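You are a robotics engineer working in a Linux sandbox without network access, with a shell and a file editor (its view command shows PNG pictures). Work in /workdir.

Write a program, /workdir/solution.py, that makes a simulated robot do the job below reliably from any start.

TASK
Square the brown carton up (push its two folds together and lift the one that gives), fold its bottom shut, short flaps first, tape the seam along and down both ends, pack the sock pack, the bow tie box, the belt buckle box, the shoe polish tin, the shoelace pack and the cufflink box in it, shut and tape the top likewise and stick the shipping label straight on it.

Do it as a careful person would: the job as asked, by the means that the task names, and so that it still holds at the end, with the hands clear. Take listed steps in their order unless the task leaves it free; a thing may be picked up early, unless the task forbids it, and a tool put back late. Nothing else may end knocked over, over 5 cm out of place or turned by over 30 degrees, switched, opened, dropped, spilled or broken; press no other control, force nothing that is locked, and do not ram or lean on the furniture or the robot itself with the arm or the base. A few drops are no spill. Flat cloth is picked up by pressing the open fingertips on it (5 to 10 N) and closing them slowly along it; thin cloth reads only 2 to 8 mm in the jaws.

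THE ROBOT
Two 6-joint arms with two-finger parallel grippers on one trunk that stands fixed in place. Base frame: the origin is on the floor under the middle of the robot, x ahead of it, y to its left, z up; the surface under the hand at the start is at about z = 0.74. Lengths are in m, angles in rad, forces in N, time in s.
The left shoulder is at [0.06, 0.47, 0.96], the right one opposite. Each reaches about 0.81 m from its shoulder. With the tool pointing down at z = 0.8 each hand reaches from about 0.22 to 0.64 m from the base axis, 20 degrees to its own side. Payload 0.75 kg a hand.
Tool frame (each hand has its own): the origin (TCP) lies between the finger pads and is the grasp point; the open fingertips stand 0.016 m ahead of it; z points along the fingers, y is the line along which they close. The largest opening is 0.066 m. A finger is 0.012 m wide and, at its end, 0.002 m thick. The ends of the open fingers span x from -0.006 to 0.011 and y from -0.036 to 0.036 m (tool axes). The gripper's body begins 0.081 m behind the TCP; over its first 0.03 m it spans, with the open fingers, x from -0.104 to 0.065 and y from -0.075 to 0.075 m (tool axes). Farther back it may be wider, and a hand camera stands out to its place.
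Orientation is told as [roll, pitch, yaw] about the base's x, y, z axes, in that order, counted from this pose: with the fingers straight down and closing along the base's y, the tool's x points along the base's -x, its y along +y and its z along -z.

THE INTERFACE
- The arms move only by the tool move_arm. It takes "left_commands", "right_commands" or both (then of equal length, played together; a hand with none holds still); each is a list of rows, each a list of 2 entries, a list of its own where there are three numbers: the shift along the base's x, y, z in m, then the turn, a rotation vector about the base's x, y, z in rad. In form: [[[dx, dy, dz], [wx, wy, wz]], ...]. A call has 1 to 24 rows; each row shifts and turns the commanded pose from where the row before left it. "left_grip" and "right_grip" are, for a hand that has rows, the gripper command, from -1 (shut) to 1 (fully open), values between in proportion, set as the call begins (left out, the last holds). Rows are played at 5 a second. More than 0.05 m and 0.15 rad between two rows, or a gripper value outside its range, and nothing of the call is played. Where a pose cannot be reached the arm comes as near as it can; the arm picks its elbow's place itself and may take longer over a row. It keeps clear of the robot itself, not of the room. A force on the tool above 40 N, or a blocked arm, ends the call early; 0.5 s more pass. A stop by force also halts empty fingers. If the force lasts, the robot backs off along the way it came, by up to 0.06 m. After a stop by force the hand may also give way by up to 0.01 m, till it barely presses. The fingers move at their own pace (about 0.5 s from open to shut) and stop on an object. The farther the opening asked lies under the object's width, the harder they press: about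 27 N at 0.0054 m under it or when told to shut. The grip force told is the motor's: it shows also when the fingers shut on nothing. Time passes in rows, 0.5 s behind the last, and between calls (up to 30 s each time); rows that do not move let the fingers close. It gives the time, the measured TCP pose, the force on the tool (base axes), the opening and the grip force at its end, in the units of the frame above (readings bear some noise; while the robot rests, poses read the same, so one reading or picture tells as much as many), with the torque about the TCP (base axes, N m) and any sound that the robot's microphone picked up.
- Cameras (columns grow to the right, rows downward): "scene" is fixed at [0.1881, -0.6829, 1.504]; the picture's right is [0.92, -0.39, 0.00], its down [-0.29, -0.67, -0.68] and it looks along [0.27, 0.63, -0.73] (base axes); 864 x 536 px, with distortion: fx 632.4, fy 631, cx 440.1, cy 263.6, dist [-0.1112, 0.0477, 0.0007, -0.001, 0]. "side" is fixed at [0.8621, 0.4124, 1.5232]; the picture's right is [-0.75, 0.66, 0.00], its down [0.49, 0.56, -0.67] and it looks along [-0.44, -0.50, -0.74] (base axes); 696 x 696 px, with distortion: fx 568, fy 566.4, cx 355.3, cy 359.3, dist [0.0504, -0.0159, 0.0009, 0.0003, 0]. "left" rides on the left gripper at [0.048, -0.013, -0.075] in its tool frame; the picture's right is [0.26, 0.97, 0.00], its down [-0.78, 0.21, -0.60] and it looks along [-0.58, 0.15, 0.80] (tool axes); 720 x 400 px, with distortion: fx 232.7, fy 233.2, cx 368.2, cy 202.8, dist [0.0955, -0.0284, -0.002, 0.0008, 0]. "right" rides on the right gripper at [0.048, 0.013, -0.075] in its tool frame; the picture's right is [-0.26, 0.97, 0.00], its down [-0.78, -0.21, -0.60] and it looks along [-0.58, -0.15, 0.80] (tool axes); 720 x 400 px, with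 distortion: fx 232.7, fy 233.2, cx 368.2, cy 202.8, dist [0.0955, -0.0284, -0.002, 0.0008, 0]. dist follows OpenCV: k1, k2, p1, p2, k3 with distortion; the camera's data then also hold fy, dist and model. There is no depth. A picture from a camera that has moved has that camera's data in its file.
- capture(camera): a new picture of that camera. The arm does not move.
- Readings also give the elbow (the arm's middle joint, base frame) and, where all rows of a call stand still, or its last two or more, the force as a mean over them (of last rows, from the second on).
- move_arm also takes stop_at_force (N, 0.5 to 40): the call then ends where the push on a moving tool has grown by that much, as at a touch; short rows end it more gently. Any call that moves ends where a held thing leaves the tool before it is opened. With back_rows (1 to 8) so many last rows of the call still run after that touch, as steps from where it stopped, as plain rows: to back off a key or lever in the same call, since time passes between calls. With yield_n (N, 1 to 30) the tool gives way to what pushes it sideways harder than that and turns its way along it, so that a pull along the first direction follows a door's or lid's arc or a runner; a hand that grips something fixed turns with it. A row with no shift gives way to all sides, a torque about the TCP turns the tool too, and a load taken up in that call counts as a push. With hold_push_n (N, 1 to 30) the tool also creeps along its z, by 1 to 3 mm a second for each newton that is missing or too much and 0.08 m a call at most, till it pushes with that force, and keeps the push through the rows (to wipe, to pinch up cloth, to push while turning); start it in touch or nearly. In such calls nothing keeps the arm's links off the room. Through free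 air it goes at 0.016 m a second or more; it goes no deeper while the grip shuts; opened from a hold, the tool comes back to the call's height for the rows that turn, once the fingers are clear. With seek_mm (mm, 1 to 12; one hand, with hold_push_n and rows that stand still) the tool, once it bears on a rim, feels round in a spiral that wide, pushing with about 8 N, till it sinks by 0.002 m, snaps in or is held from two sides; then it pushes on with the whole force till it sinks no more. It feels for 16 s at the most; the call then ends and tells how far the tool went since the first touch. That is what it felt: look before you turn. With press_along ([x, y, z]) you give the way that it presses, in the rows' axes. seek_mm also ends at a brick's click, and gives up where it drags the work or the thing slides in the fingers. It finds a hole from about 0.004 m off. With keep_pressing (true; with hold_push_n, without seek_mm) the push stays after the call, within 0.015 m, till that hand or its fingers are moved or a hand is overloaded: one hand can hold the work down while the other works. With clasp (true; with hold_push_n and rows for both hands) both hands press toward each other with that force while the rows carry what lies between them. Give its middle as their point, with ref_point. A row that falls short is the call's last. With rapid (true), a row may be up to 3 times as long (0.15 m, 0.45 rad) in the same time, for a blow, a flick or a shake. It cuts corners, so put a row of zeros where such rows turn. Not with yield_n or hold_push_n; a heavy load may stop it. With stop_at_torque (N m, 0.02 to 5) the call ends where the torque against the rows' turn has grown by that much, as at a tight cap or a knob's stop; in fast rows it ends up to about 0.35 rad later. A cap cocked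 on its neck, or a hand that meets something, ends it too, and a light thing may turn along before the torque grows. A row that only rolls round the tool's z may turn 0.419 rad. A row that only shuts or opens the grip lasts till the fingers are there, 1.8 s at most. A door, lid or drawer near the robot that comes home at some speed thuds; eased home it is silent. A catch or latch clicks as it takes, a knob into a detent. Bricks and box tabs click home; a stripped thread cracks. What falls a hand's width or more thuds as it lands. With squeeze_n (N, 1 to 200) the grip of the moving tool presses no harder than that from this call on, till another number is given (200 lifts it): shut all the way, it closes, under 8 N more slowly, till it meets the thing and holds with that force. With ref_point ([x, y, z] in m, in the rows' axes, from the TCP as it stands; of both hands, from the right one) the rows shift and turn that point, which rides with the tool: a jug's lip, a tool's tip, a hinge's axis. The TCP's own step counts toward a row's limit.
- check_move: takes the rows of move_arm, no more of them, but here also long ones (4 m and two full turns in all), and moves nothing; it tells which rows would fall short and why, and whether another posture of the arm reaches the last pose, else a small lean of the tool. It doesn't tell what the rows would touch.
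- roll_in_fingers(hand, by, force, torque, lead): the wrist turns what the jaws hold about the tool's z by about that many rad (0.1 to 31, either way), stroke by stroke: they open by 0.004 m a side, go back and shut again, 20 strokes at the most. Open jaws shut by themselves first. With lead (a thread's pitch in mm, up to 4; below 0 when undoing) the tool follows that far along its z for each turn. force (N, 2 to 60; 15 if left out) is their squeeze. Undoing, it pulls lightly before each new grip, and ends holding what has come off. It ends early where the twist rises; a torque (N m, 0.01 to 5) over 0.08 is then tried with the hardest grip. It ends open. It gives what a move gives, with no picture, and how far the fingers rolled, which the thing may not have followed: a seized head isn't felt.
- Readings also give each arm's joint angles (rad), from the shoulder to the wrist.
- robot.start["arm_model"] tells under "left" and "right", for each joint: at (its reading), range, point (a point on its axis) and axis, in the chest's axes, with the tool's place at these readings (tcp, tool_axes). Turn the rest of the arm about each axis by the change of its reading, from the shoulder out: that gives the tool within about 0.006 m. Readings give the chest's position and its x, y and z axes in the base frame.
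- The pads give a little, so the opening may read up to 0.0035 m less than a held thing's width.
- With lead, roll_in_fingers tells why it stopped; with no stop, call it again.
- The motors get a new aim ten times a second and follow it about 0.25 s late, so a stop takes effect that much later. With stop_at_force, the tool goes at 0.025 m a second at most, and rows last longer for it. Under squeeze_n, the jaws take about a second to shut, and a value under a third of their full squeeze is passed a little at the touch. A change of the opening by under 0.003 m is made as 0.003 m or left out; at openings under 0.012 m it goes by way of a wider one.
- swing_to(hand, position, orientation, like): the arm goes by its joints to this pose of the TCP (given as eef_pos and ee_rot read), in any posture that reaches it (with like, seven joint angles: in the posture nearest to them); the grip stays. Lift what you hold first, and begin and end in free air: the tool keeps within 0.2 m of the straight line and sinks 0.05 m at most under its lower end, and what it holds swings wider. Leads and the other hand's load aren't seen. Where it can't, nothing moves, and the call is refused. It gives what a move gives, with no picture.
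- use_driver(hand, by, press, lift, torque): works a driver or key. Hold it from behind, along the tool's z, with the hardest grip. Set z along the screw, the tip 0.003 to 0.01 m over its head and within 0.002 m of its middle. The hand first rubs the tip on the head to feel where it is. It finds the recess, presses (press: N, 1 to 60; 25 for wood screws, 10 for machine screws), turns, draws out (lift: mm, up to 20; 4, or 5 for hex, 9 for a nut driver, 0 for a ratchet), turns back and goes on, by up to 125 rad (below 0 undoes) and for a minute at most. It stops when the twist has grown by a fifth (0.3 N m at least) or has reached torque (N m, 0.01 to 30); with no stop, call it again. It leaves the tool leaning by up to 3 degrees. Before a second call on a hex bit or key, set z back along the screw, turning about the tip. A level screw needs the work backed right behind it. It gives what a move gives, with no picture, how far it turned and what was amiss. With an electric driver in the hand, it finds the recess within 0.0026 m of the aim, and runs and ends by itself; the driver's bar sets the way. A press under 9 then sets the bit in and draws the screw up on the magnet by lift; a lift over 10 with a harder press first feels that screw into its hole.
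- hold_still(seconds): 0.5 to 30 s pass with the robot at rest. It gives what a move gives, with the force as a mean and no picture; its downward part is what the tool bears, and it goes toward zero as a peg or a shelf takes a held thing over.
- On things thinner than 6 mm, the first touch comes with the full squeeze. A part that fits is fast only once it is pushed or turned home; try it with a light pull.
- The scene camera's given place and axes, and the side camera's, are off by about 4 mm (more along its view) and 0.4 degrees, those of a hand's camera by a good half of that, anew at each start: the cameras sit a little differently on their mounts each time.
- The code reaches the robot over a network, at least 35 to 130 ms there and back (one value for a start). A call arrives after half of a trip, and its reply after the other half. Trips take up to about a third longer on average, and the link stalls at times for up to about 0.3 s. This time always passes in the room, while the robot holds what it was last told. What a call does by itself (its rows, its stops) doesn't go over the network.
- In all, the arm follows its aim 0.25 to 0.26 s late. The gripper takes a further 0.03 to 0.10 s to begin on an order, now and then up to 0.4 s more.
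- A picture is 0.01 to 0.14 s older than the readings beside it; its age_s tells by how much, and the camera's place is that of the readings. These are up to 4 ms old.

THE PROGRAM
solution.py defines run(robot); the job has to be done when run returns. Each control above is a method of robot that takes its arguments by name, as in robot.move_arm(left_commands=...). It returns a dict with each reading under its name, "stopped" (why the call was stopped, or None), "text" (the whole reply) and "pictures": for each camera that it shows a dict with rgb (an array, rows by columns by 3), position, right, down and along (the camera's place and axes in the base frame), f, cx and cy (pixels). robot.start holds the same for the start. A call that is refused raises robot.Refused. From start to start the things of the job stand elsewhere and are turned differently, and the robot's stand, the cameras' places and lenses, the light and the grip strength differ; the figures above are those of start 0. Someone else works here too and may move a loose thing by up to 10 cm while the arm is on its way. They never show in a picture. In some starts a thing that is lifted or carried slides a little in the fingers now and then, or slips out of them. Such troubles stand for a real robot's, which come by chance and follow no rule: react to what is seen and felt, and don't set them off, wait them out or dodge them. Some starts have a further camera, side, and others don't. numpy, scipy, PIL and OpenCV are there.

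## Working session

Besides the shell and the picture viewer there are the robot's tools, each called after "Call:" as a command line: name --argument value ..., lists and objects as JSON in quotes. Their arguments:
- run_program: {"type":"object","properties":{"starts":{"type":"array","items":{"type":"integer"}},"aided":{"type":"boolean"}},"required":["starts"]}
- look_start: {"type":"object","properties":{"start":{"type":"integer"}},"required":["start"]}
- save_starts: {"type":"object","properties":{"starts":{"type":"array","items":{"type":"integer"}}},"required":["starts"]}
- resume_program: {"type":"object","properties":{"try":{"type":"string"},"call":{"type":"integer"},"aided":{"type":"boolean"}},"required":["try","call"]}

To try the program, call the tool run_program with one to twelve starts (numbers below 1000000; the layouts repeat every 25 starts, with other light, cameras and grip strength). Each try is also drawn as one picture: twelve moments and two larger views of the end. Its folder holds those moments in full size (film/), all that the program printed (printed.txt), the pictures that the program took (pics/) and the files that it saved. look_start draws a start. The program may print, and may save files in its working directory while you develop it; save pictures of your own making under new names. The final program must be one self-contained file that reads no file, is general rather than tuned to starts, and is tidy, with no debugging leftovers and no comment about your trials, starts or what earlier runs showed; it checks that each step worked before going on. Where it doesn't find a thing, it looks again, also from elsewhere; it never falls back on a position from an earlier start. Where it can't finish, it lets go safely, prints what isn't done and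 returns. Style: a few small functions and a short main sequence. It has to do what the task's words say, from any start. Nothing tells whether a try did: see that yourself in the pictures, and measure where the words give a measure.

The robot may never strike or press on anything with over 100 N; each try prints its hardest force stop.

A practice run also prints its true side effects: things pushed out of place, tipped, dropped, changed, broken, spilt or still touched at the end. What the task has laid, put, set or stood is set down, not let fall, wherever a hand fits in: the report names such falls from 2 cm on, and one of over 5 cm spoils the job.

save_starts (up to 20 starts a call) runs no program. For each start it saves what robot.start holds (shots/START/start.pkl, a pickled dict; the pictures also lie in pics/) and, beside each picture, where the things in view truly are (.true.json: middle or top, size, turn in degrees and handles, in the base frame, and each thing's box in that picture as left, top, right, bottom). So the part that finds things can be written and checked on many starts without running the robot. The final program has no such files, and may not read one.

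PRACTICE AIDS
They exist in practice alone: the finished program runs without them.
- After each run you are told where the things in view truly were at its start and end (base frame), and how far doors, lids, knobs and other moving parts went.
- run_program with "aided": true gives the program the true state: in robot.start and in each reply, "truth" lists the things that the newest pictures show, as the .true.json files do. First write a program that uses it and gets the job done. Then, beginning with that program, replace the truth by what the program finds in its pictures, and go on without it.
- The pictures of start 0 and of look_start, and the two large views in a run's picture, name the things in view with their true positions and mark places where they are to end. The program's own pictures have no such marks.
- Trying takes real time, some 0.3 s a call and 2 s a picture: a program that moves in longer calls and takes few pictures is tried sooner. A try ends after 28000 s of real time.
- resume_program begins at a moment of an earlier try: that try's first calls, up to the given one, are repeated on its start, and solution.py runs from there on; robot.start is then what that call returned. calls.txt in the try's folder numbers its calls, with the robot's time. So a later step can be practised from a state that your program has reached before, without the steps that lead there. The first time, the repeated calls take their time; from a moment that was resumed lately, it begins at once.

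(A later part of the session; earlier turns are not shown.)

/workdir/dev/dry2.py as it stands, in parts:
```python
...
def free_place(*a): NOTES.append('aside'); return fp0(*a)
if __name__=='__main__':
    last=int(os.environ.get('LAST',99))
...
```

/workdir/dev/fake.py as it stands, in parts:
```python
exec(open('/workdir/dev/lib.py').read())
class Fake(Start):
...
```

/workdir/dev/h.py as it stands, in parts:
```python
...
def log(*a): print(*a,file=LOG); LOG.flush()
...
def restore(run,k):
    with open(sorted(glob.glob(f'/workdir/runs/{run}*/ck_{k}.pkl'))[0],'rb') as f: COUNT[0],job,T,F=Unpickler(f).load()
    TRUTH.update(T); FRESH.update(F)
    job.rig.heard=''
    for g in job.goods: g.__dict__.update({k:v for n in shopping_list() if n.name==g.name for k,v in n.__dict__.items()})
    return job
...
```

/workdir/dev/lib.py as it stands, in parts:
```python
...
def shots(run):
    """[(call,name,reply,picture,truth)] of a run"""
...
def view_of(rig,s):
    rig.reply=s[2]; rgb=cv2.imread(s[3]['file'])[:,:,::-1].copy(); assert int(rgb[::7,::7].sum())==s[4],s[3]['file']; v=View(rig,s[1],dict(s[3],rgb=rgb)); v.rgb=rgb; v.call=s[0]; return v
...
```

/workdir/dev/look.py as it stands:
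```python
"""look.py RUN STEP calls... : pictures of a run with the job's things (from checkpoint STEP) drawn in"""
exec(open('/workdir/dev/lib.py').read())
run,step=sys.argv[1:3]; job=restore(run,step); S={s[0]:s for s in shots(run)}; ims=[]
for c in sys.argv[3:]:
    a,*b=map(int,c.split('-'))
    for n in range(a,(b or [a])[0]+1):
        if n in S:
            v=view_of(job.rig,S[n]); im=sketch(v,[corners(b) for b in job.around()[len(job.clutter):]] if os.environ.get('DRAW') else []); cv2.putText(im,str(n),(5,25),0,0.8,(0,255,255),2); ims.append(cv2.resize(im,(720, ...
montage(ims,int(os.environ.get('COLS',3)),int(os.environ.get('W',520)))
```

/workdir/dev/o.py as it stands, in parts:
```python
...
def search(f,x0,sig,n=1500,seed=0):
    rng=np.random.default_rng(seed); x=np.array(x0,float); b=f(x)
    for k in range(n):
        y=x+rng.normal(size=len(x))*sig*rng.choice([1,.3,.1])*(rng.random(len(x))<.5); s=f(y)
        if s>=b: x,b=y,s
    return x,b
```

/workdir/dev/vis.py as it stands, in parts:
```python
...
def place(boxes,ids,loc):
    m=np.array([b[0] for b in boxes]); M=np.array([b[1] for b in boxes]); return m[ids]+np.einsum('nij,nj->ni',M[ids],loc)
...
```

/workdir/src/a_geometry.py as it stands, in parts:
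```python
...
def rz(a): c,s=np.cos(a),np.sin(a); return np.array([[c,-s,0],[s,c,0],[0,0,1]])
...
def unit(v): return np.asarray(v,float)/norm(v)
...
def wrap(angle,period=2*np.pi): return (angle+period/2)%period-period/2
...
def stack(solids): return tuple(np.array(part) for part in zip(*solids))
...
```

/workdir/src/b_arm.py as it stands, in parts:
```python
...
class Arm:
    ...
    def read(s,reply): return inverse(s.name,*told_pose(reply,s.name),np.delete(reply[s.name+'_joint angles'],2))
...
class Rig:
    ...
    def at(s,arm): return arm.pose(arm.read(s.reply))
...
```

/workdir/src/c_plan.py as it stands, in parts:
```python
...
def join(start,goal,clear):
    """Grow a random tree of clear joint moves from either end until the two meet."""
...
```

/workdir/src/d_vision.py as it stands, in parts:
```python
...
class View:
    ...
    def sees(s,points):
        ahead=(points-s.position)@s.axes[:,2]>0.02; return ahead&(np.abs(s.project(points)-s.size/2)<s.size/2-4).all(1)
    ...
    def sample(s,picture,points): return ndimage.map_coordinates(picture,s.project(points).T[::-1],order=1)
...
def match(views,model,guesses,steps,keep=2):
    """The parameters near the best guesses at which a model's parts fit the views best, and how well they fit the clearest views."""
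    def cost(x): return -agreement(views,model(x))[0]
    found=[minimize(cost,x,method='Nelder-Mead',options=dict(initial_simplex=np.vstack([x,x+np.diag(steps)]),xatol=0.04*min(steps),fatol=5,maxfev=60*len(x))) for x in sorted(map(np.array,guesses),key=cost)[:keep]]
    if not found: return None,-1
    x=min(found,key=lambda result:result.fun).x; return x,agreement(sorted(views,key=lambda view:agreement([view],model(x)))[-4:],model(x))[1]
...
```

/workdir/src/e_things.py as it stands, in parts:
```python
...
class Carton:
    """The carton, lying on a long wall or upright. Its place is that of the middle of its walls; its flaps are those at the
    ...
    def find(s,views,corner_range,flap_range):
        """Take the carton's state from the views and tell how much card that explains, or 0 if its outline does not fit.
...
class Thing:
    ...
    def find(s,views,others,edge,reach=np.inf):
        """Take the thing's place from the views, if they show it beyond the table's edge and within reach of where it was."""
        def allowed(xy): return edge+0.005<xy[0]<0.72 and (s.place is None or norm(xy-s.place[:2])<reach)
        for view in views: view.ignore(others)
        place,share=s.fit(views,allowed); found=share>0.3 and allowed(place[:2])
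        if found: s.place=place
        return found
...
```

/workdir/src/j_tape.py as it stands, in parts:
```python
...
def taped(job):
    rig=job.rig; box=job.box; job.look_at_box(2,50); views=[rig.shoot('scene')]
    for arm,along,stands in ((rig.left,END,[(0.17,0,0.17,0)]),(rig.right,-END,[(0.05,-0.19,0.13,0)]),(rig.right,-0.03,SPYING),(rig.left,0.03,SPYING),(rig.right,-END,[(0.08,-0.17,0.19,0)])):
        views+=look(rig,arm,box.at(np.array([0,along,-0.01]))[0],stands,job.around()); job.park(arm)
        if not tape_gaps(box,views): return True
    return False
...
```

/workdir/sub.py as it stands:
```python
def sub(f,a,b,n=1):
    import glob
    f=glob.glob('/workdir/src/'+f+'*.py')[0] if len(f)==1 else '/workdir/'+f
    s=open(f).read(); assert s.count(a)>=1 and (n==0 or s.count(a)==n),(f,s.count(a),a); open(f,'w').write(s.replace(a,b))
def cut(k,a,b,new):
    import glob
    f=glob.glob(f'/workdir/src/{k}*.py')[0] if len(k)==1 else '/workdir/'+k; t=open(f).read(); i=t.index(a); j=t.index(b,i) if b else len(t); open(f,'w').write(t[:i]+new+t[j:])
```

```bash
cd /workdir && for s in 26 27 29 36 38 44; do echo == $s; grep -E "^## [0-9]+ (box [1-9]|lift_fold|gives)|STEP [2-5]" runs/081_start$s/log.txt | awk '/STEP 5/{exit} 1' | sed -E 's/## ([0-9]+) box [0-9]+ (.) .* (c[0-9]+) .*wall ([0-9.]+) .*/\1\2:\3\/\4/; s/## [0-9]+ lift_fold 0?(.{1,5}).*/\1/; s/## [0-9]+ gives (.).*/\1/; s/## STEP (.).*/[\1]/' | tr '\n' ' '; echo; done; ./rows 081_start29 183 219 | grep -v capture | grep -v "m l" | cut -c1-140 | head -34
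```

```text
== 26
111L:c2/2 127L:c2/2 144L:c2/2 152L:c2/2 .4101 .4107 .4107 F 180L:c2/2 180L:c2/2 180L:c2/2 186L:c2/2 .4095 .4026 T .3360 222L:c93/94 222L:c93/94 222L:c93/94 [2] 251U:c88/87 [3] 286U:c88/88 [4] 330U:c89/88 365U:c90/89 
== 27
268L:c2/2 .4088 .4084 .4089 F 296L:c2/2 296L:c2/2 296L:c2/2 302L:c2/2 .4088 .4098 .4093 F 330L:c2/2 330L:c2/2 330L:c2/2 336L:c2/2 .4119 .4087 .4093 F 364L:c3/2 364L:c3/2 364L:c3/2 370L:c2/2 .4093 .4016 T .3368 410L:c94/94 [2] 444L:c94/94 476L:c94/94 
== 29
155L:c2/2 172L:c2/2 180L:c2/2 .4101 .4016 T .3374 219L:c94/93 [2] 258U:c73/73 [3] 291U:c79/79 [4] 
== 36
118L:c2/2 .4113 .4040 T .3376 156L:c92/92 156L:c92/92 [2] 183U:c88/89 [3] 217U:c87/87 [4] 262U:c88/88 297U:c89/89 
== 38
166L:c2/2 182L:c2/2 190L:c2/2 .4078 .4082 .4082 F 219L:c2/2 219L:c2/2 219L:c2/2 225L:c2/2 .4076 .4006 T .3411 264L:c93/94 264L:c93/94 264L:c93/94 [2] 290U:c88/89 [3] 324U:c86/87 [4] 369U:c87/88 404U:c89/90 
== 44
183L:c2/2 191L:c2/2 .4112 .4109 .4111 F 220L:c2/2 220L:c2/2 220L:c2/2 226L:c2/2 .4110 .4111 .4111 F 255L:c2/2 255L:c2/2 255L:c2/2 261L:c2/2 .4109 .4109 .4111 F 290L:c2/2 290L:c2/2 290L:c2/2 296L:c2/2 .4111 .4025 T .3382 335L:c94/94 335L:c94/94 [2] 361U:c88/89 [3] 396U:c86/87 [4] 440U:c87/88 475U:c90/90 
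183 m r at [.459 -.422 .769] err [0 1 -1] w .066 F [8.8, .3, -6.1]
184 m r at [.458 -.423 .77] err [0 0 0] w .066 F [9.4, .7, -5.4]
185 m r at [.457 -.411 .768] err [-2 -1 0] w .066 F [-6.9, -1.5, 2.1]
186 m r at [.456 -.408 .768] err [-2 3 0] push [-.3 8. -.1] w .066 F [-4.4, -7.9, 5.2]
## 186 lift_fold .41016978146756156 0s
187 m r at [.458 -.407 .782] err [0 3 2] push [-.4 10. -.4] w .066 F [.0, -8.9, -6.5]
188 m r at [.459 -.406 .795] err [1 3 3] push [-.5 14. -.9] w .066 F [2.3, -13.0, -5.5]
189 m r at [.458 -.405 .805] err [0 1 2] push [-.6 16.9 -1.6] w .066 F [.2, -16.1, -4.4]
190 m r at [.458 -.399 .816] err [0 4 2] push [-.7 19.8 -2.5] w .066 F [2.0, -17.0, -1.7]
191 m r at [.458 -.393 .831] err [1 5 3] push [-.6 16.8 -2.7] w .066 F [.7, -14.7, -1.5]
## 191 lift_fold .4016028664289837 0s
## 191 gives True 0s
192 m r at [.458 -.378 .86] err [1 2 3] push [-.3 9.7 -2.5] w .066 F [-.1, -8.5, -2.8]
193 m r at [.457 -.349 .893] err [1 1 5] push [-.2 5.6 -2.1] w .066 F [.7, -5.7, -1.5]
194 m r at [.456 -.314 .917] err [1 -1 5] push [-.1 3.6 -1.8] w .066 F [-.8, -4.4, -2.0]
195 m r at [.455 -.293 .925] err [2 -5 4] push [-.1 2.6 -1.5] w .066 F [-9.8, -7.6, 6.5]
## 195 lift_fold .33745742039463794 0s
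196 m r at [.455 -.283 .927] err [2 -4 4] push [-.2 6. -11.] w .066 F [-7.5, -11.0, 19.8]
200 m r at [.454 -.239 .934] err [2 2 6] push [-.1 3. -12.] w .0658 F [-4.8, -5.5, 21.2]
201 m r at [.448 -.16 .917] err [-2 10 3] push [-.1 2. -5.] w .0655 F [-5.0, -3.2, 5.2]
202 m r at [.445 -.121 .891] err [-2 4 9] push [-.1 2. -5.] w .066 F [-8.5, -8.9, 14.8]
204 m r at [.445 -.229 .933] err [-7 12 5] push [-.1 2. -5.] w .0658 F [4.8, 5.7, 8.8]
205 m r at [.45 -.279 .979] err [-4 1 1] w .066 F [.9, 2.0, -4.7]
213 m r at [.244 -.216 1.035] err [0 -2 0] w .066 F [2.1, 6.3, 2.5]
215 m r at [.365 -.353 1.027] err [-1 1 -2] w .066 F [-6.3, 1.7, -3.1]
217 m r at [.196 -.735 1.028] err [65 27 -7] w .066 F [2.7, -4.1, 2.6]
218 m r at [.132 -.757 1.034] err [0 5 -1] w .066 F [2.2, -5.8, 2.2]
## 219 box 194326 L .89 2s [.446 -.158] 2.7 c94 [0 0 -2 0] ERR [-4 -6 0] -.3 | ([.45, -.158, .742], -87.0, 0) wall 93 bot 0 0 0 0 top 0 0 0 
## 219 box 0 L .35 2s [.45 -.236] 2.0 c2 [0 0 0 0] ERR [-3 7 0] -1.0 | ([.45, -.158, .742], -87.0, 0) wall 93 bot 0 0 0 0 top 0 0 0 0
## 219 box 0 L .34 2s [.449 -.21] 2.0 c46 [0 0 0 0] ERR [-3 7 0] -1.0 | ([.45, -.158, .742], -87.0, 0) wall 93 bot 0 0 0 0 top 0 0 0 0
## STEP 2 stand it bottom up at call 219 263s
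```

```bash
cd /workdir && ./rows 081_start29 220 240 | grep -v capture | cut -c1-140; for s in 26 36 38 44; do grep -A40 "STEP 2" runs/081_start$s/log.txt | grep -E "box [1-9]" | head -1 | cut -c1-70; done; python3 - <<'E'
import cv2,glob,numpy as np
fs=sorted(glob.glob('/workdir/runs/081_start29/film/*.png')); print([f.split('/')[-1] for f in fs])
E
```

```text
220 m r at [.131 -.757 1.033] err [0 6 -1] w .0329 F [1.3, -3.6, 1.0]
221 m r at [.293 -.399 .957] err [4 -24 -4] w .0329 F [1.3, .6, 3.4]
222 m r at [.288 -.378 .962] err [-1 -3 0] w .0329 F [1.2, 1.0, 3.5]
223 m r at [.228 -.086 .951] err [0 -1 2] w .0329 F [-.3, -4.6, 4.1]
224 m r at [.285 -.195 .914] err [2 -2 -1] w .0329 F [.0, 1.8, 4.7]
225 m r at [.344 -.168 .915] err [1 -1 0] w .0329 F [-3.2, -4.1, 3.1]
226 m r at [.344 -.167 .915] err [1 1 0] w .0023 F [-4.1, -4.1, 5.3]
227 m r at [.419 -.152 1.052] err [-53 -6 70] w .0023 F [-8.0, -6.2, -4.5]
228 m r at [.471 -.149 .987] err [-1 -2 5] w .0025 F [12.5, 5.9, 3.8]
229 m r at [.472 -.146 .985] err [0 1 3] w .0025 F [-9.9, -8.0, 1.4]
230 m r at [.473 -.146 .985] err [1 1 3] w .0025 F [-9.3, -7.0, 2.5]
231 m r at [.472 -.146 .985] err [1 1 3] w .0025 F [9.4, 4.9, 8.4]
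232 m r at [.472 -.146 .985] err [1 1 3] w .0336 F [-1.2, -.5, -1.2]
233 m r at [.474 -.167 1.023] err [1 -2 -11] w .0336 F [.4, .6, -5.3]
234 m l at [.436 .131 1.084] err [46 63 1] w .0 F [-8.5, 5.8, -5.7]
235 m l at [.388 .068 1.084] err [-2 0 0] w .0 F [-9.2, 7.9, -4.5]
237 m l at [.223 -.011 1.091] err [1 2 2] w .0 F [2.6, -12.7, 5.1]
239 m l at [.286 .719 1.051] err [141 -37 21] w .0 F [5.3, 3.8, 3.6]
240 m l at [.148 .755 1.032] err [3 -1 2] w .0 F [2.0, 6.2, 3.0]
## 251 box 169934 U 0.73 2s [ 0.386 -0.142] 3.8 c88 [-1  1  2  0] ERR 
## 183 box 183180 U 0.81 2s [ 0.386 -0.146] 5.4 c88 [-1  0  3 -1] ERR 
## 290 box 158401 U 0.83 2s [ 0.385 -0.145] 4.3 c88 [-1  0  0 -1] ERR 
## 361 box 143716 U 0.72 2s [ 0.386 -0.146] 4.8 c88 [-1 -1  3  0] ERR 
['00_0s.png', '01_32s.png', '02_89s.png', '03_134s.png', '04_203s.png', '05_264s.png', '06_377s.png', '07_530s.png', '08_608s.png', '09_686s.png', '10_806s.png', '11_841s.png']
```

```bash
cd /workdir && COLS=3 W=600 python3 dev/look.py 081_start29 2 219 236 238 247-258
```

```text
(no output)
```

View /workdir/v/m.png

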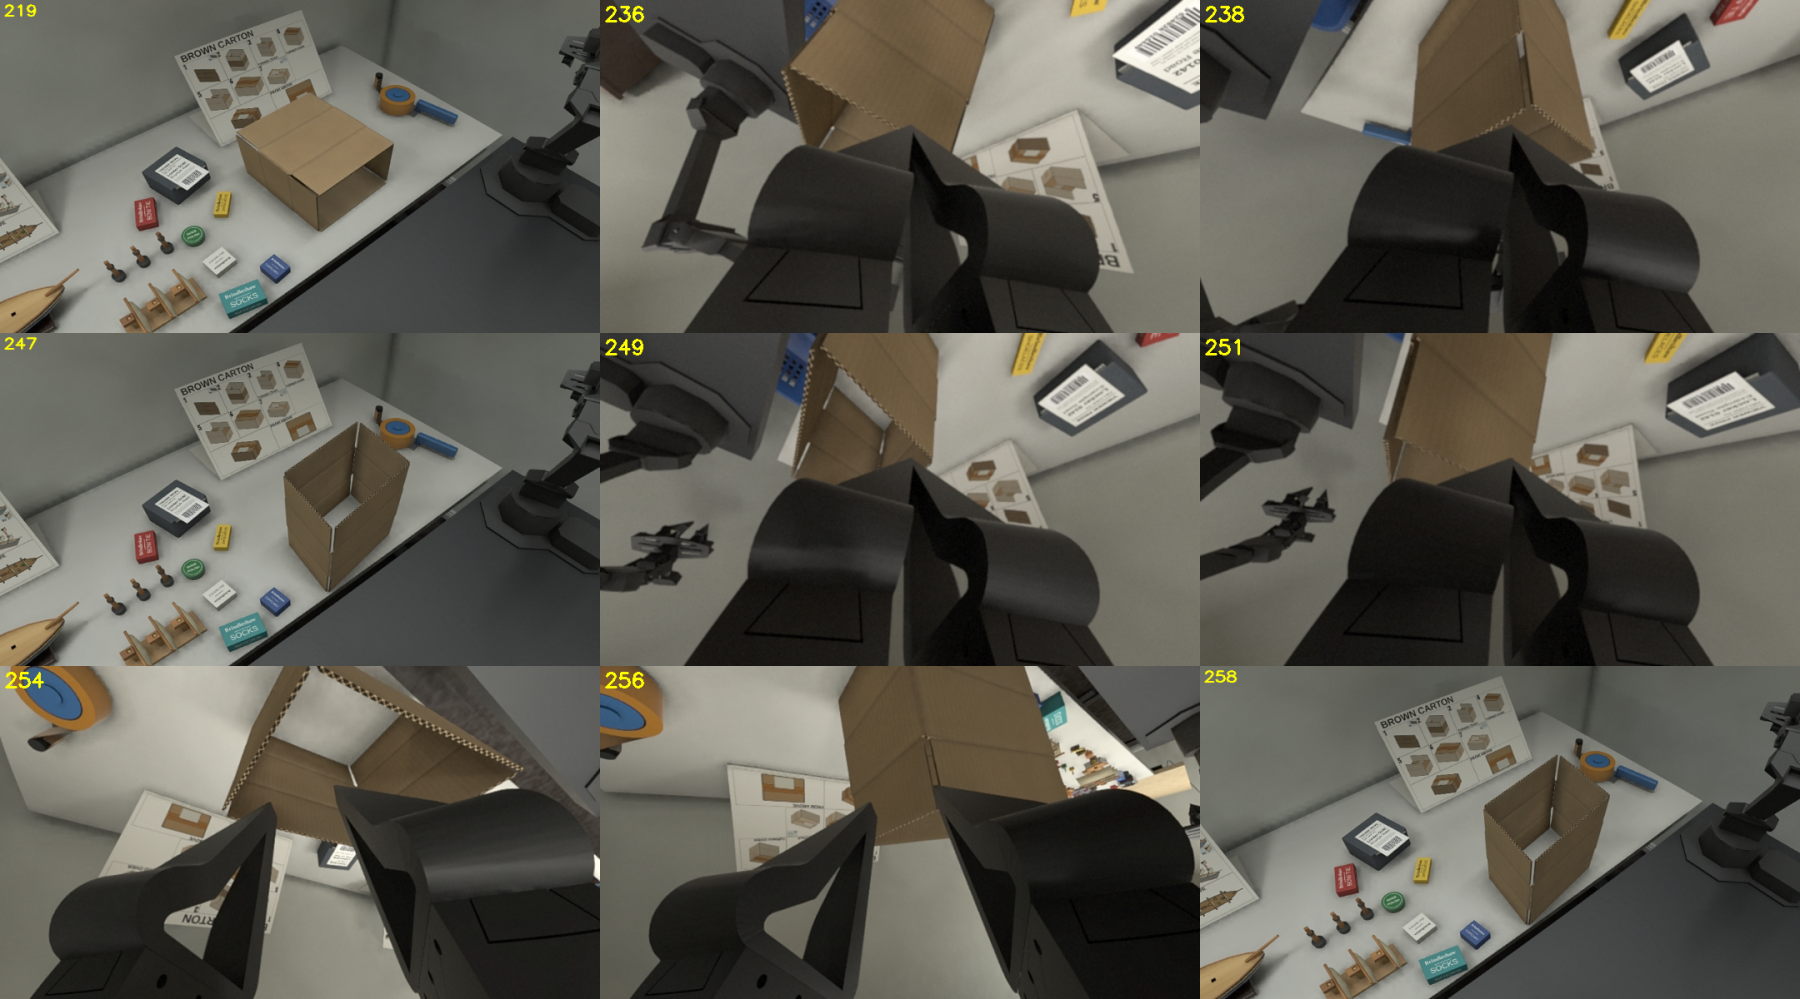

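```bash
cd /workdir && cat > dev/wall.py <<'E'
import re,sys,glob
for run in sys.argv[1:]:
  for d in sorted(glob.glob(f'/workdir/runs/{run}*')):
    L=open(d+'/log.txt').read().split('\n'); n=0
    for i,l in enumerate(L):
        if re.match(r'## \d+ seat',l) and (n:=n+1)<6:
            out=[]; w0=None
            for m in L[i+1:i+200]:
                if ' m r ' in m:
                    w=float(re.search(r' w ([\d.]+)',m).group(1)); w0=w0 or w; z=float(re.search(r'at \[\s*\S+\s+\S+\s+([\d.]+)',m).group(1)); out.append('%d'%round((w-w0)*1e4)+('^' if len(out)>3 and z-zl>0.005 else 'v' if len(out)>3 and z-zl<-0.005 else '')); zl=z
                    if re.search(r'push \[\S*\s+\S*\s+-[56]',m): out[-1]='_'
                elif 'feel_wall' in m or 'roll_up' in m or 'hold_down' in m: out[-1]+='|'
                elif 'heard' in m or m.strip()=='rip': out[-1]+='R'*bool(re.search(r'\brip',m))+'S'*('snap' in m)
                if 'roll_down' in m or 'tape gun' in m: break
            print(d.split('_')[-1][5:],l.split()[1],' '.join(out[3:]).replace('_ ','_'))
E
python3 dev/wall.py 081
```

```text
26 391 0 0 0 0 4|| 8^ 8^R 8^ 8^ 8^R 8^ 8^R 0 0 0 ___R _R _R _R ___R _R| _R _R __R __R| 0 0 0v 0R 4 4vR 4v 4vR 8v 8v 8
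26 531 0 0 0 0 8|| 8^ 8^R 8^R 8^ 8^R 8^ 8^ 0^ 0 0 _R __R _R _R _R _R __R _R| _R _R __R __R| 0 0 0v 4R 4 4vR 8vR 8v 8v 8v 8
26 704 0 0 0 0 4|| 8^R 8^ 8^R 8^ 8^R 8^ 8^ 0^R 0 0 ___R _R _R _R _R __R _R| _R _R __R __| 0 0 0v 0vR 4^ 4v 4vR 4v 4v 4v 4
26 843 0 0 0 0 8|| 8^ 8^R 8^ 8^ 8^R 8^ -3^ 0^ 0 0 _R __R _R _R _R _R _R __R| _R _R __R __| 0 0 0v 0R 0 0vR 0v 0vR 4v 4v 4
26 994 0 0 0 0 4|| 8^R 8^ 8^R 8^ 8^R 8^ -3^R 0^ 0v 0 ___R ______S _| _R _____| 0 0S 0v 0R 0^ 0vR 0v 8v 16v 0vR
36 328 0 0 0 3| 6 6 13| 13^ 13^R 13^R 13^ 17^ 17^R 13^ 0^ 0 0 _R __R _R _R __R _R _R _R| _R __R __R _| 10 10 0vR 13vR 13 13 13v 13v 13v 13^
36 774 0 0 0 3| 6R 10| 13^ 13^RS 13^R 13^ 13^ 13^R 6^ 0^ 0 0 _R ____RS ___R _R _R| _R __R _R __R| 0 0 0v 13vR 13v 13 13 17vR 17vRS 17^
36 916 0 0 0 3R| 13| 17^ 17^ 17^ 17^ 13v 13v 13^ 13^RS 13^ 17^ 17^ 17^ 10^ 0^ 0 0 _R __R _R _R __R _R _R _R| _R _R ___R _| 0 0 0v 13R 20v 20 20 23vRS 23
36 1061 0 0 0 3R| 13| 13^ 13^RS 13^ 13^ 13^ 13^ 3^ 0^ 0 0 _RS ___R __R _R _R _R _R| _R _R __R __| 0 0 0v 17R 17v 17v 17 17vR 23vRS 20
38 431 0 0 0 0 0 3| 6| 9^ 9^R 9^ 9^ 9^R 9^ 9^R 0^ 0 0 ___R _R _R __R _R _R _R| _R __R _R __R| -3 -3 -3v 0R 0v 0vR 0 0v 0vR 0v 0
44 500 0 0 0 0 0 3| 10| 10^ 10^R 10^R 10^ 10^R 10^ 10^ 0^R 0 0 ___R _R _R _R _R __R _R| _R __R _R __R| 0 -4 0v 0R 3 3v 3vR 3v 3v 3v 3^
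44 921 0 0 0 0 0R 3| 7| 10^ 10^RS 10^ 10^ 10^R 10^ 7^R 0 0 0 ___R _R _R _R _R __R _R| _R _R __R _R _| 0 0 0v 0vR 0v 0 0 3vR 3vRS 3v 3R
```

```bash
cd /workdir && grep -E "capture|tape_gaps" runs/081_start26/log.txt | awk '$1>440 && $1<510 || $2>440 && $2<510' | tr '\n' ';' | sed 's/capture //g'; echo;  grep -E "capture|tape_gaps" runs/081_start44/log.txt | awk '$1>990 && $1<1040 || $2>990 && $2<1040' | tr '\n' ';' | sed 's/capture //g'; grep -n "class View" -A32 src/d_vision.py | cut -c1-220
```

```text
462 right;463 scene;465 left;467 left;473 right;475 right;478 scene;479 scene;482 left;## 484 tape_gaps 5 0s;487 right;## 489 tape_gaps 3 0s;491 right;493 right;## 494 tape_gaps 3 0s;496 left;498 left;## 500 tape_gaps 2 0s;503 right;## 505 tape_gaps 1 0s;
995 right;996 scene;998 left;1000 left;1006 right;1008 right;1010 scene;1011 scene;1013 left;## 1015 tape_gaps 3 0s;1018 right;## 1020 tape_gaps 1 0s;1022 right;1024 right;## 1025 tape_gaps 1 0s;1027 left;1029 left;## 1031 tape_gaps 1 0s;1034 right;## 1036 tape_gaps 0 0s;1038 left;10:class View:
11-    """A picture, and where its camera was once the errors of the arm and of the mount are allowed for."""
12-    def __init__(s,rig,name,picture):
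13-        s.name=name; s.colour=balance(picture['rgb']); s.maps={}; s.size=np.array(s.colour.shape[1::-1])
14-        s.focus=np.array([picture['f'],picture.get('fy',picture['f'])]); s.centre=np.array([picture['cx'],picture['cy']]); s.dist=np.array(picture.get('dist',[0]*5),float)
15-        s.mount=np.array(picture['position']),tool(picture['along'],np.array(picture['down'])); s.arm=rig.arms.get(name)
16-        if s.arm: p,M=told_pose(rig.reply,name); s.q=s.arm.read(rig.reply); s.mount=(s.mount[0]-p)@M,M.T@s.mount[1]
17-        s.correct(s.arm.errors if s.arm else rig.scene_errors); s.heed=np.ones(s.size[::-1],np.float32)
18-    def correct(s,errors):
19-        p,M=s.arm.pose(s.q,errors) if s.arm else (np.zeros(3),np.eye(3))
20-        s.position=p+M@(s.mount[0]+errors[-6:-3]); s.axes=M@rv(errors[-3:])@s.mount[1]; return s
21-    def project(s,points):
22-        local=(np.atleast_2d(points)-s.position)@s.axes; x,y=local[:,:2].T/local[:,2]; k1,k2,p1,p2,k3=s.dist; r=np.minimum(x*x+y*y,3); g=1+k1*r+k2*r*r+k3*r**3
23-        return np.column_stack([x*g+2*p1*x*y+p2*(r+2*x*x),y*g+p1*(r+2*y*y)+2*p2*x*y])*s.focus+s.centre
24-    def sees(s,points):
25-        ahead=(points-s.position)@s.axes[:,2]>0.02; return ahead&(np.abs(s.project(points)-s.size/2)<s.size/2-4).all(1)
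26-    def rays(s,pixels):
27-        flat=((pixels-s.centre)/s.focus).reshape(-1,1,2); flat=cv2.undistortPointsIter(flat,np.eye(3),s.dist,None,None,(3,30,1e-8))[:,0]
28-        return np.column_stack([flat,np.ones(len(flat))])@s.axes.T
29-    def sample(s,picture,points): return ndimage.map_coordinates(picture,s.project(points).T[::-1],order=1)
30-    def hsv(s):
31-        """Hue, saturation, and brightness against that of the table near by."""
32-        if 'hsv' not in s.maps:
33-            hue,saturation,value=cv2.split(cv2.cvtColor(s.colour,cv2.COLOR_RGB2HSV)); grey=(saturation<0.12)&(value>0.55); level=np.ones_like(value)
34-            for limit in (0.45,0.2,0.12,0.08):
35-                weight=(grey&(np.abs(value/level-1)<limit))[::4,::4].astype(np.float32); blur=[ndimage.gaussian_filter(part,14) for part in (weight*value[::4,::4],weight)]
36-                level=cv2.resize((blur[0]+0.01)/(blur[1]+0.01),value.shape[::-1])
37-            s.maps['hsv']=hue,saturation,value/level
38-        return s.maps['hsv']
39-    def likeness(s,paint):
40-        """How much each pixel speaks for (up to 1) or against (down to -1) a paint; the dark robot says nothing."""
41-        if paint not in s.maps:
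42-            hue,saturation,value=s.hsv()
```

```bash
cd /workdir && cat > dev/faces.py <<'E'
"""faces.py RUN:call ... : rectified end walls and top of the carton from the views of a taped() check"""
exec(open('/workdir/dev/lib.py').read())
def true_carton(truth,sealed):
    T={t['name']:t for t in truth}; c=T.get('brown carton inside top'); return c and Carton([*c['centre'][:2],wrap(rad(c['yaw']+90)-0.96,np.pi)+0.96],True,sealed)
def face(v,box,kind):
    u=np.arange(-0.06,0.06,0.0006)
    if kind==0: a,b=np.meshgrid(np.arange(-0.125,0.125,0.0006),u); P=np.stack([b,a,a*0+BOARD/2],-1); n=Z
    else: a,b=np.meshgrid(-np.arange(-0.005,0.11,0.0006),u); P=np.stack([b,a*0+kind*END,a],-1); n=kind*Y
    K=rz(box.place[2]); W=box.at(np.zeros(3))[0]+P.reshape(-1,3)@K.T
    if unit(v.position-W.mean(0))@(K@n)<0.15 or v.sees(W).mean()<0.5: return None
    im=np.stack([v.sample(v.rgb[:,:,c].astype(np.float32),W) for c in (2,1,0)],-1).reshape(*a.shape,3); return (255*np.clip(im/max(np.percentile(im,90),20)*0.75,0,1)).astype(np.uint8)
if __name__=='__main__':
  rows=[]
  for arg in sys.argv[1:]:
    run,a,b=arg.split(':'); job=restore(run,5); S=[s for s in shots(run) if int(a)<=s[0]<=int(b)]; box=next(c for c in (true_carton(s[5],s[0]>0 and any(t['name']=='brown carton inside top' and t['centre'][2]<0.8 for t in s[5])) for s in S) if c)
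    box.flaps[:]=90; views=[view_of(job.rig,s) for s in S]; box.find(views[:6],2,5); ims=[]
    for kind in (-1,1,0):
        for v in views:
            im=face(v,box,kind)
            if im is not None: im=np.ascontiguousarray(im); cv2.putText(im,f'{v.name[0]}{v.call}:{kind}',(2,14),0,0.5,(255,255,255),1); ims.append(im)
    line=[]; w=0
    for im in ims+[None]:
        if im is None or w+im.shape[1]>1900: rows.append(np.hstack(line+[np.zeros((200,1900-w,3),np.uint8)])); line=[]; w=0
        if im is not None: line.append(im); w+=im.shape[1]
  cv2.imwrite('/workdir/v/m.png',np.vstack(rows))
E
python3 dev/faces.py 081_start26:465:505
```

```text
Traceback (most recent call last):
  File "/workdir/dev/faces.py", line 15, in <module>
    run,a,b=arg.split(':'); job=restore(run,5); S=[s for s in shots(run) if int(a)<=s[0]<=int(b)]; box=next(c for c in (true_carton(s[5],s[0]>0 and any(t['name']=='brown carton inside top' and t['centre'][2]<0.8 for t in s[5])) for s in S) if c)
                                                                                                       ~~~~^^^^^^^^^^^^^^^^^^^^^^^^^^^^^^^^^^^^^^^^^^^^^^^^^^^^^^^^^^^^^^^^^^^^^^^^^^^^^^^^^^^^^^^^^^^^^^^^^^^^^^^^^^^^^^^^^^^^^^^^^^^^^^^^^^^^^^^^^^
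StopIteration
```

View /workdir/v/m.png

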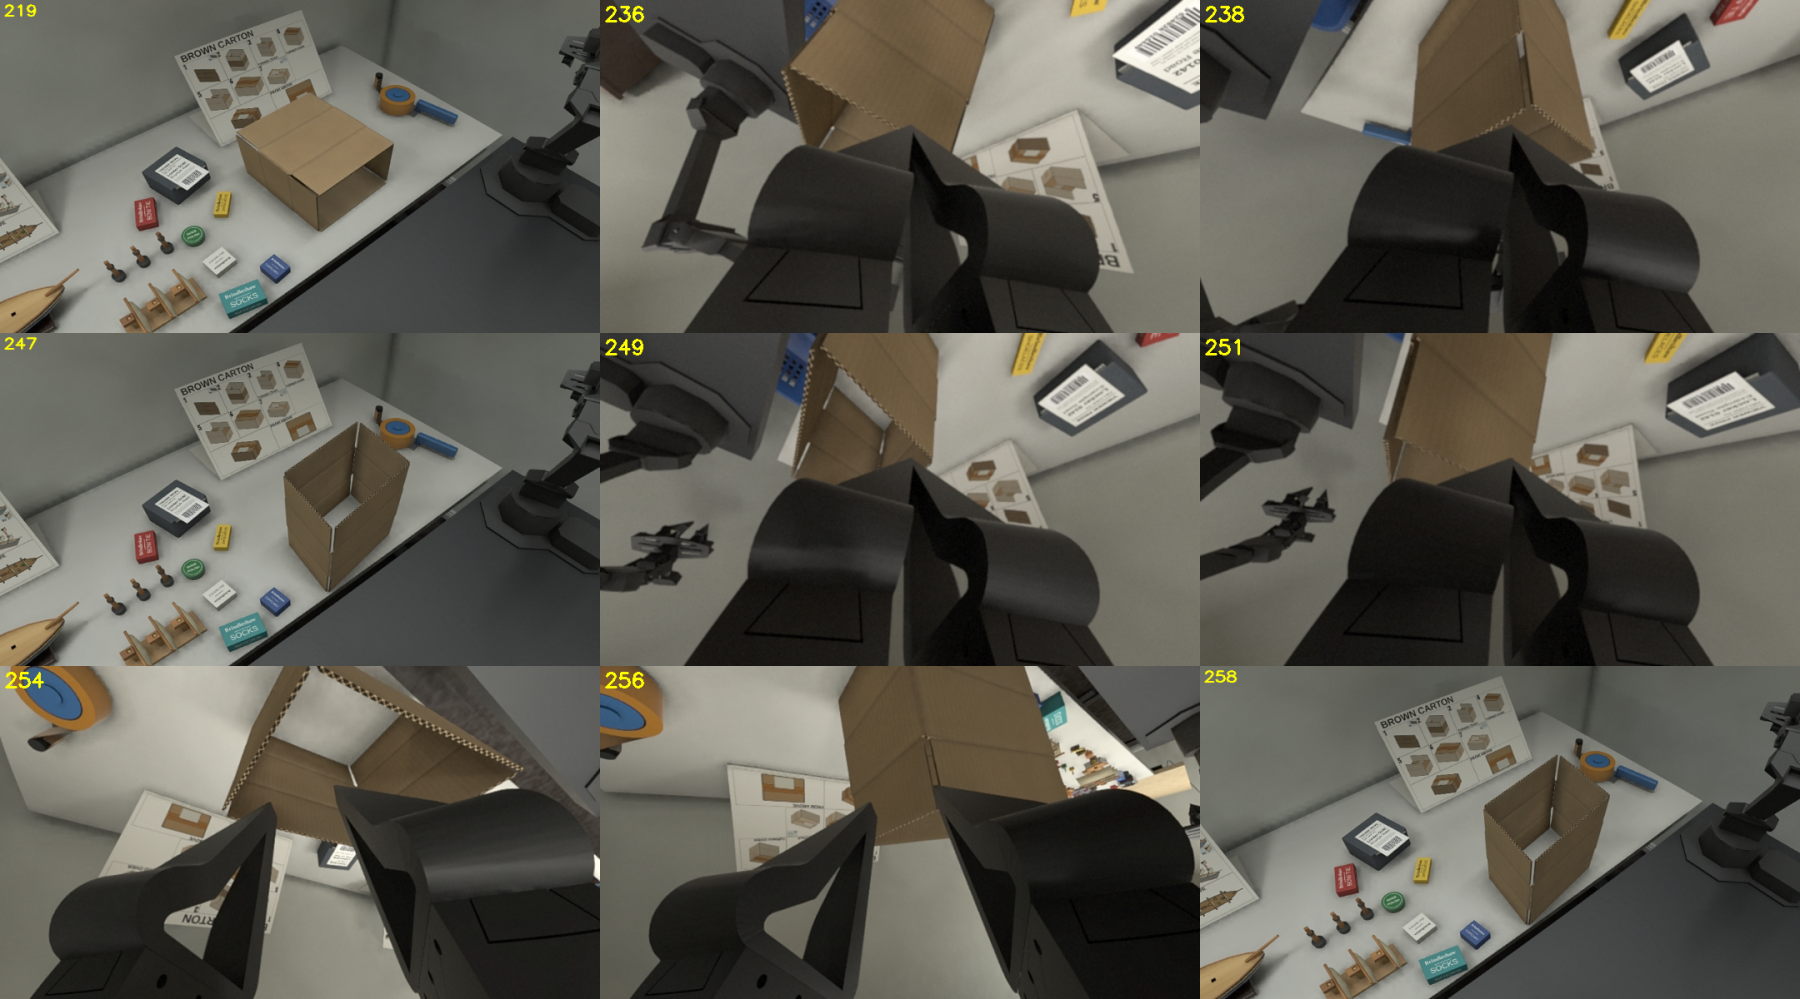

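```bash
cd /workdir && cat > /tmp/e.py <<'E'
exec(open('/workdir/sub.py').read())
cut('dev/faces.py',"def true_carton","def face",'''import re
def checks(run):
    """(box, views, first call) of each taped() check of a run"""
    d=sorted(glob.glob(f'/workdir/runs/{run}*'))[-1]; job=restore(run,5); S=shots(run); out=[]; step=0; box=None
    for l in open(d+'/log.txt'):
        if m:=re.match(r'## STEP (\\d+)',l): step=int(m[1])
        if m:=re.match(r'## (\\d+) box [1-9]\\d* U .*?s \\[(.*?)\\] (\\S+) c',l): box=Carton([*map(float,m[2].split()),rad(float(m[3]))],True,step>6); box.flaps[:]=90; first=int(m[1])
        if m:=re.match(r'## (\\d+) tape_gaps',l):
            if not out or out[-1][2]!=first: out.append([box,None,first,0])
            out[-1][3]=int(m[1])
    for o in out: o[1]=lambda o=o:[view_of(job.rig,s) for s in S if o[2]-14<=s[0]<=o[3]]
    return out
''')
cut('dev/faces.py',"    run,a,b=arg","    for kind in",'''    run,k,*kinds=arg.split(':'); box,views,*_=checks(run)[int(k)]; views=views(); ims=[]
''')
sub('dev/faces.py',"for kind in (-1,1,0):","for kind in map(int,kinds or (-1,1,0)):")
E
python3 /tmp/e.py; python3 dev/faces.py 081_start26:0 && echo ok
```

```text
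ok
```

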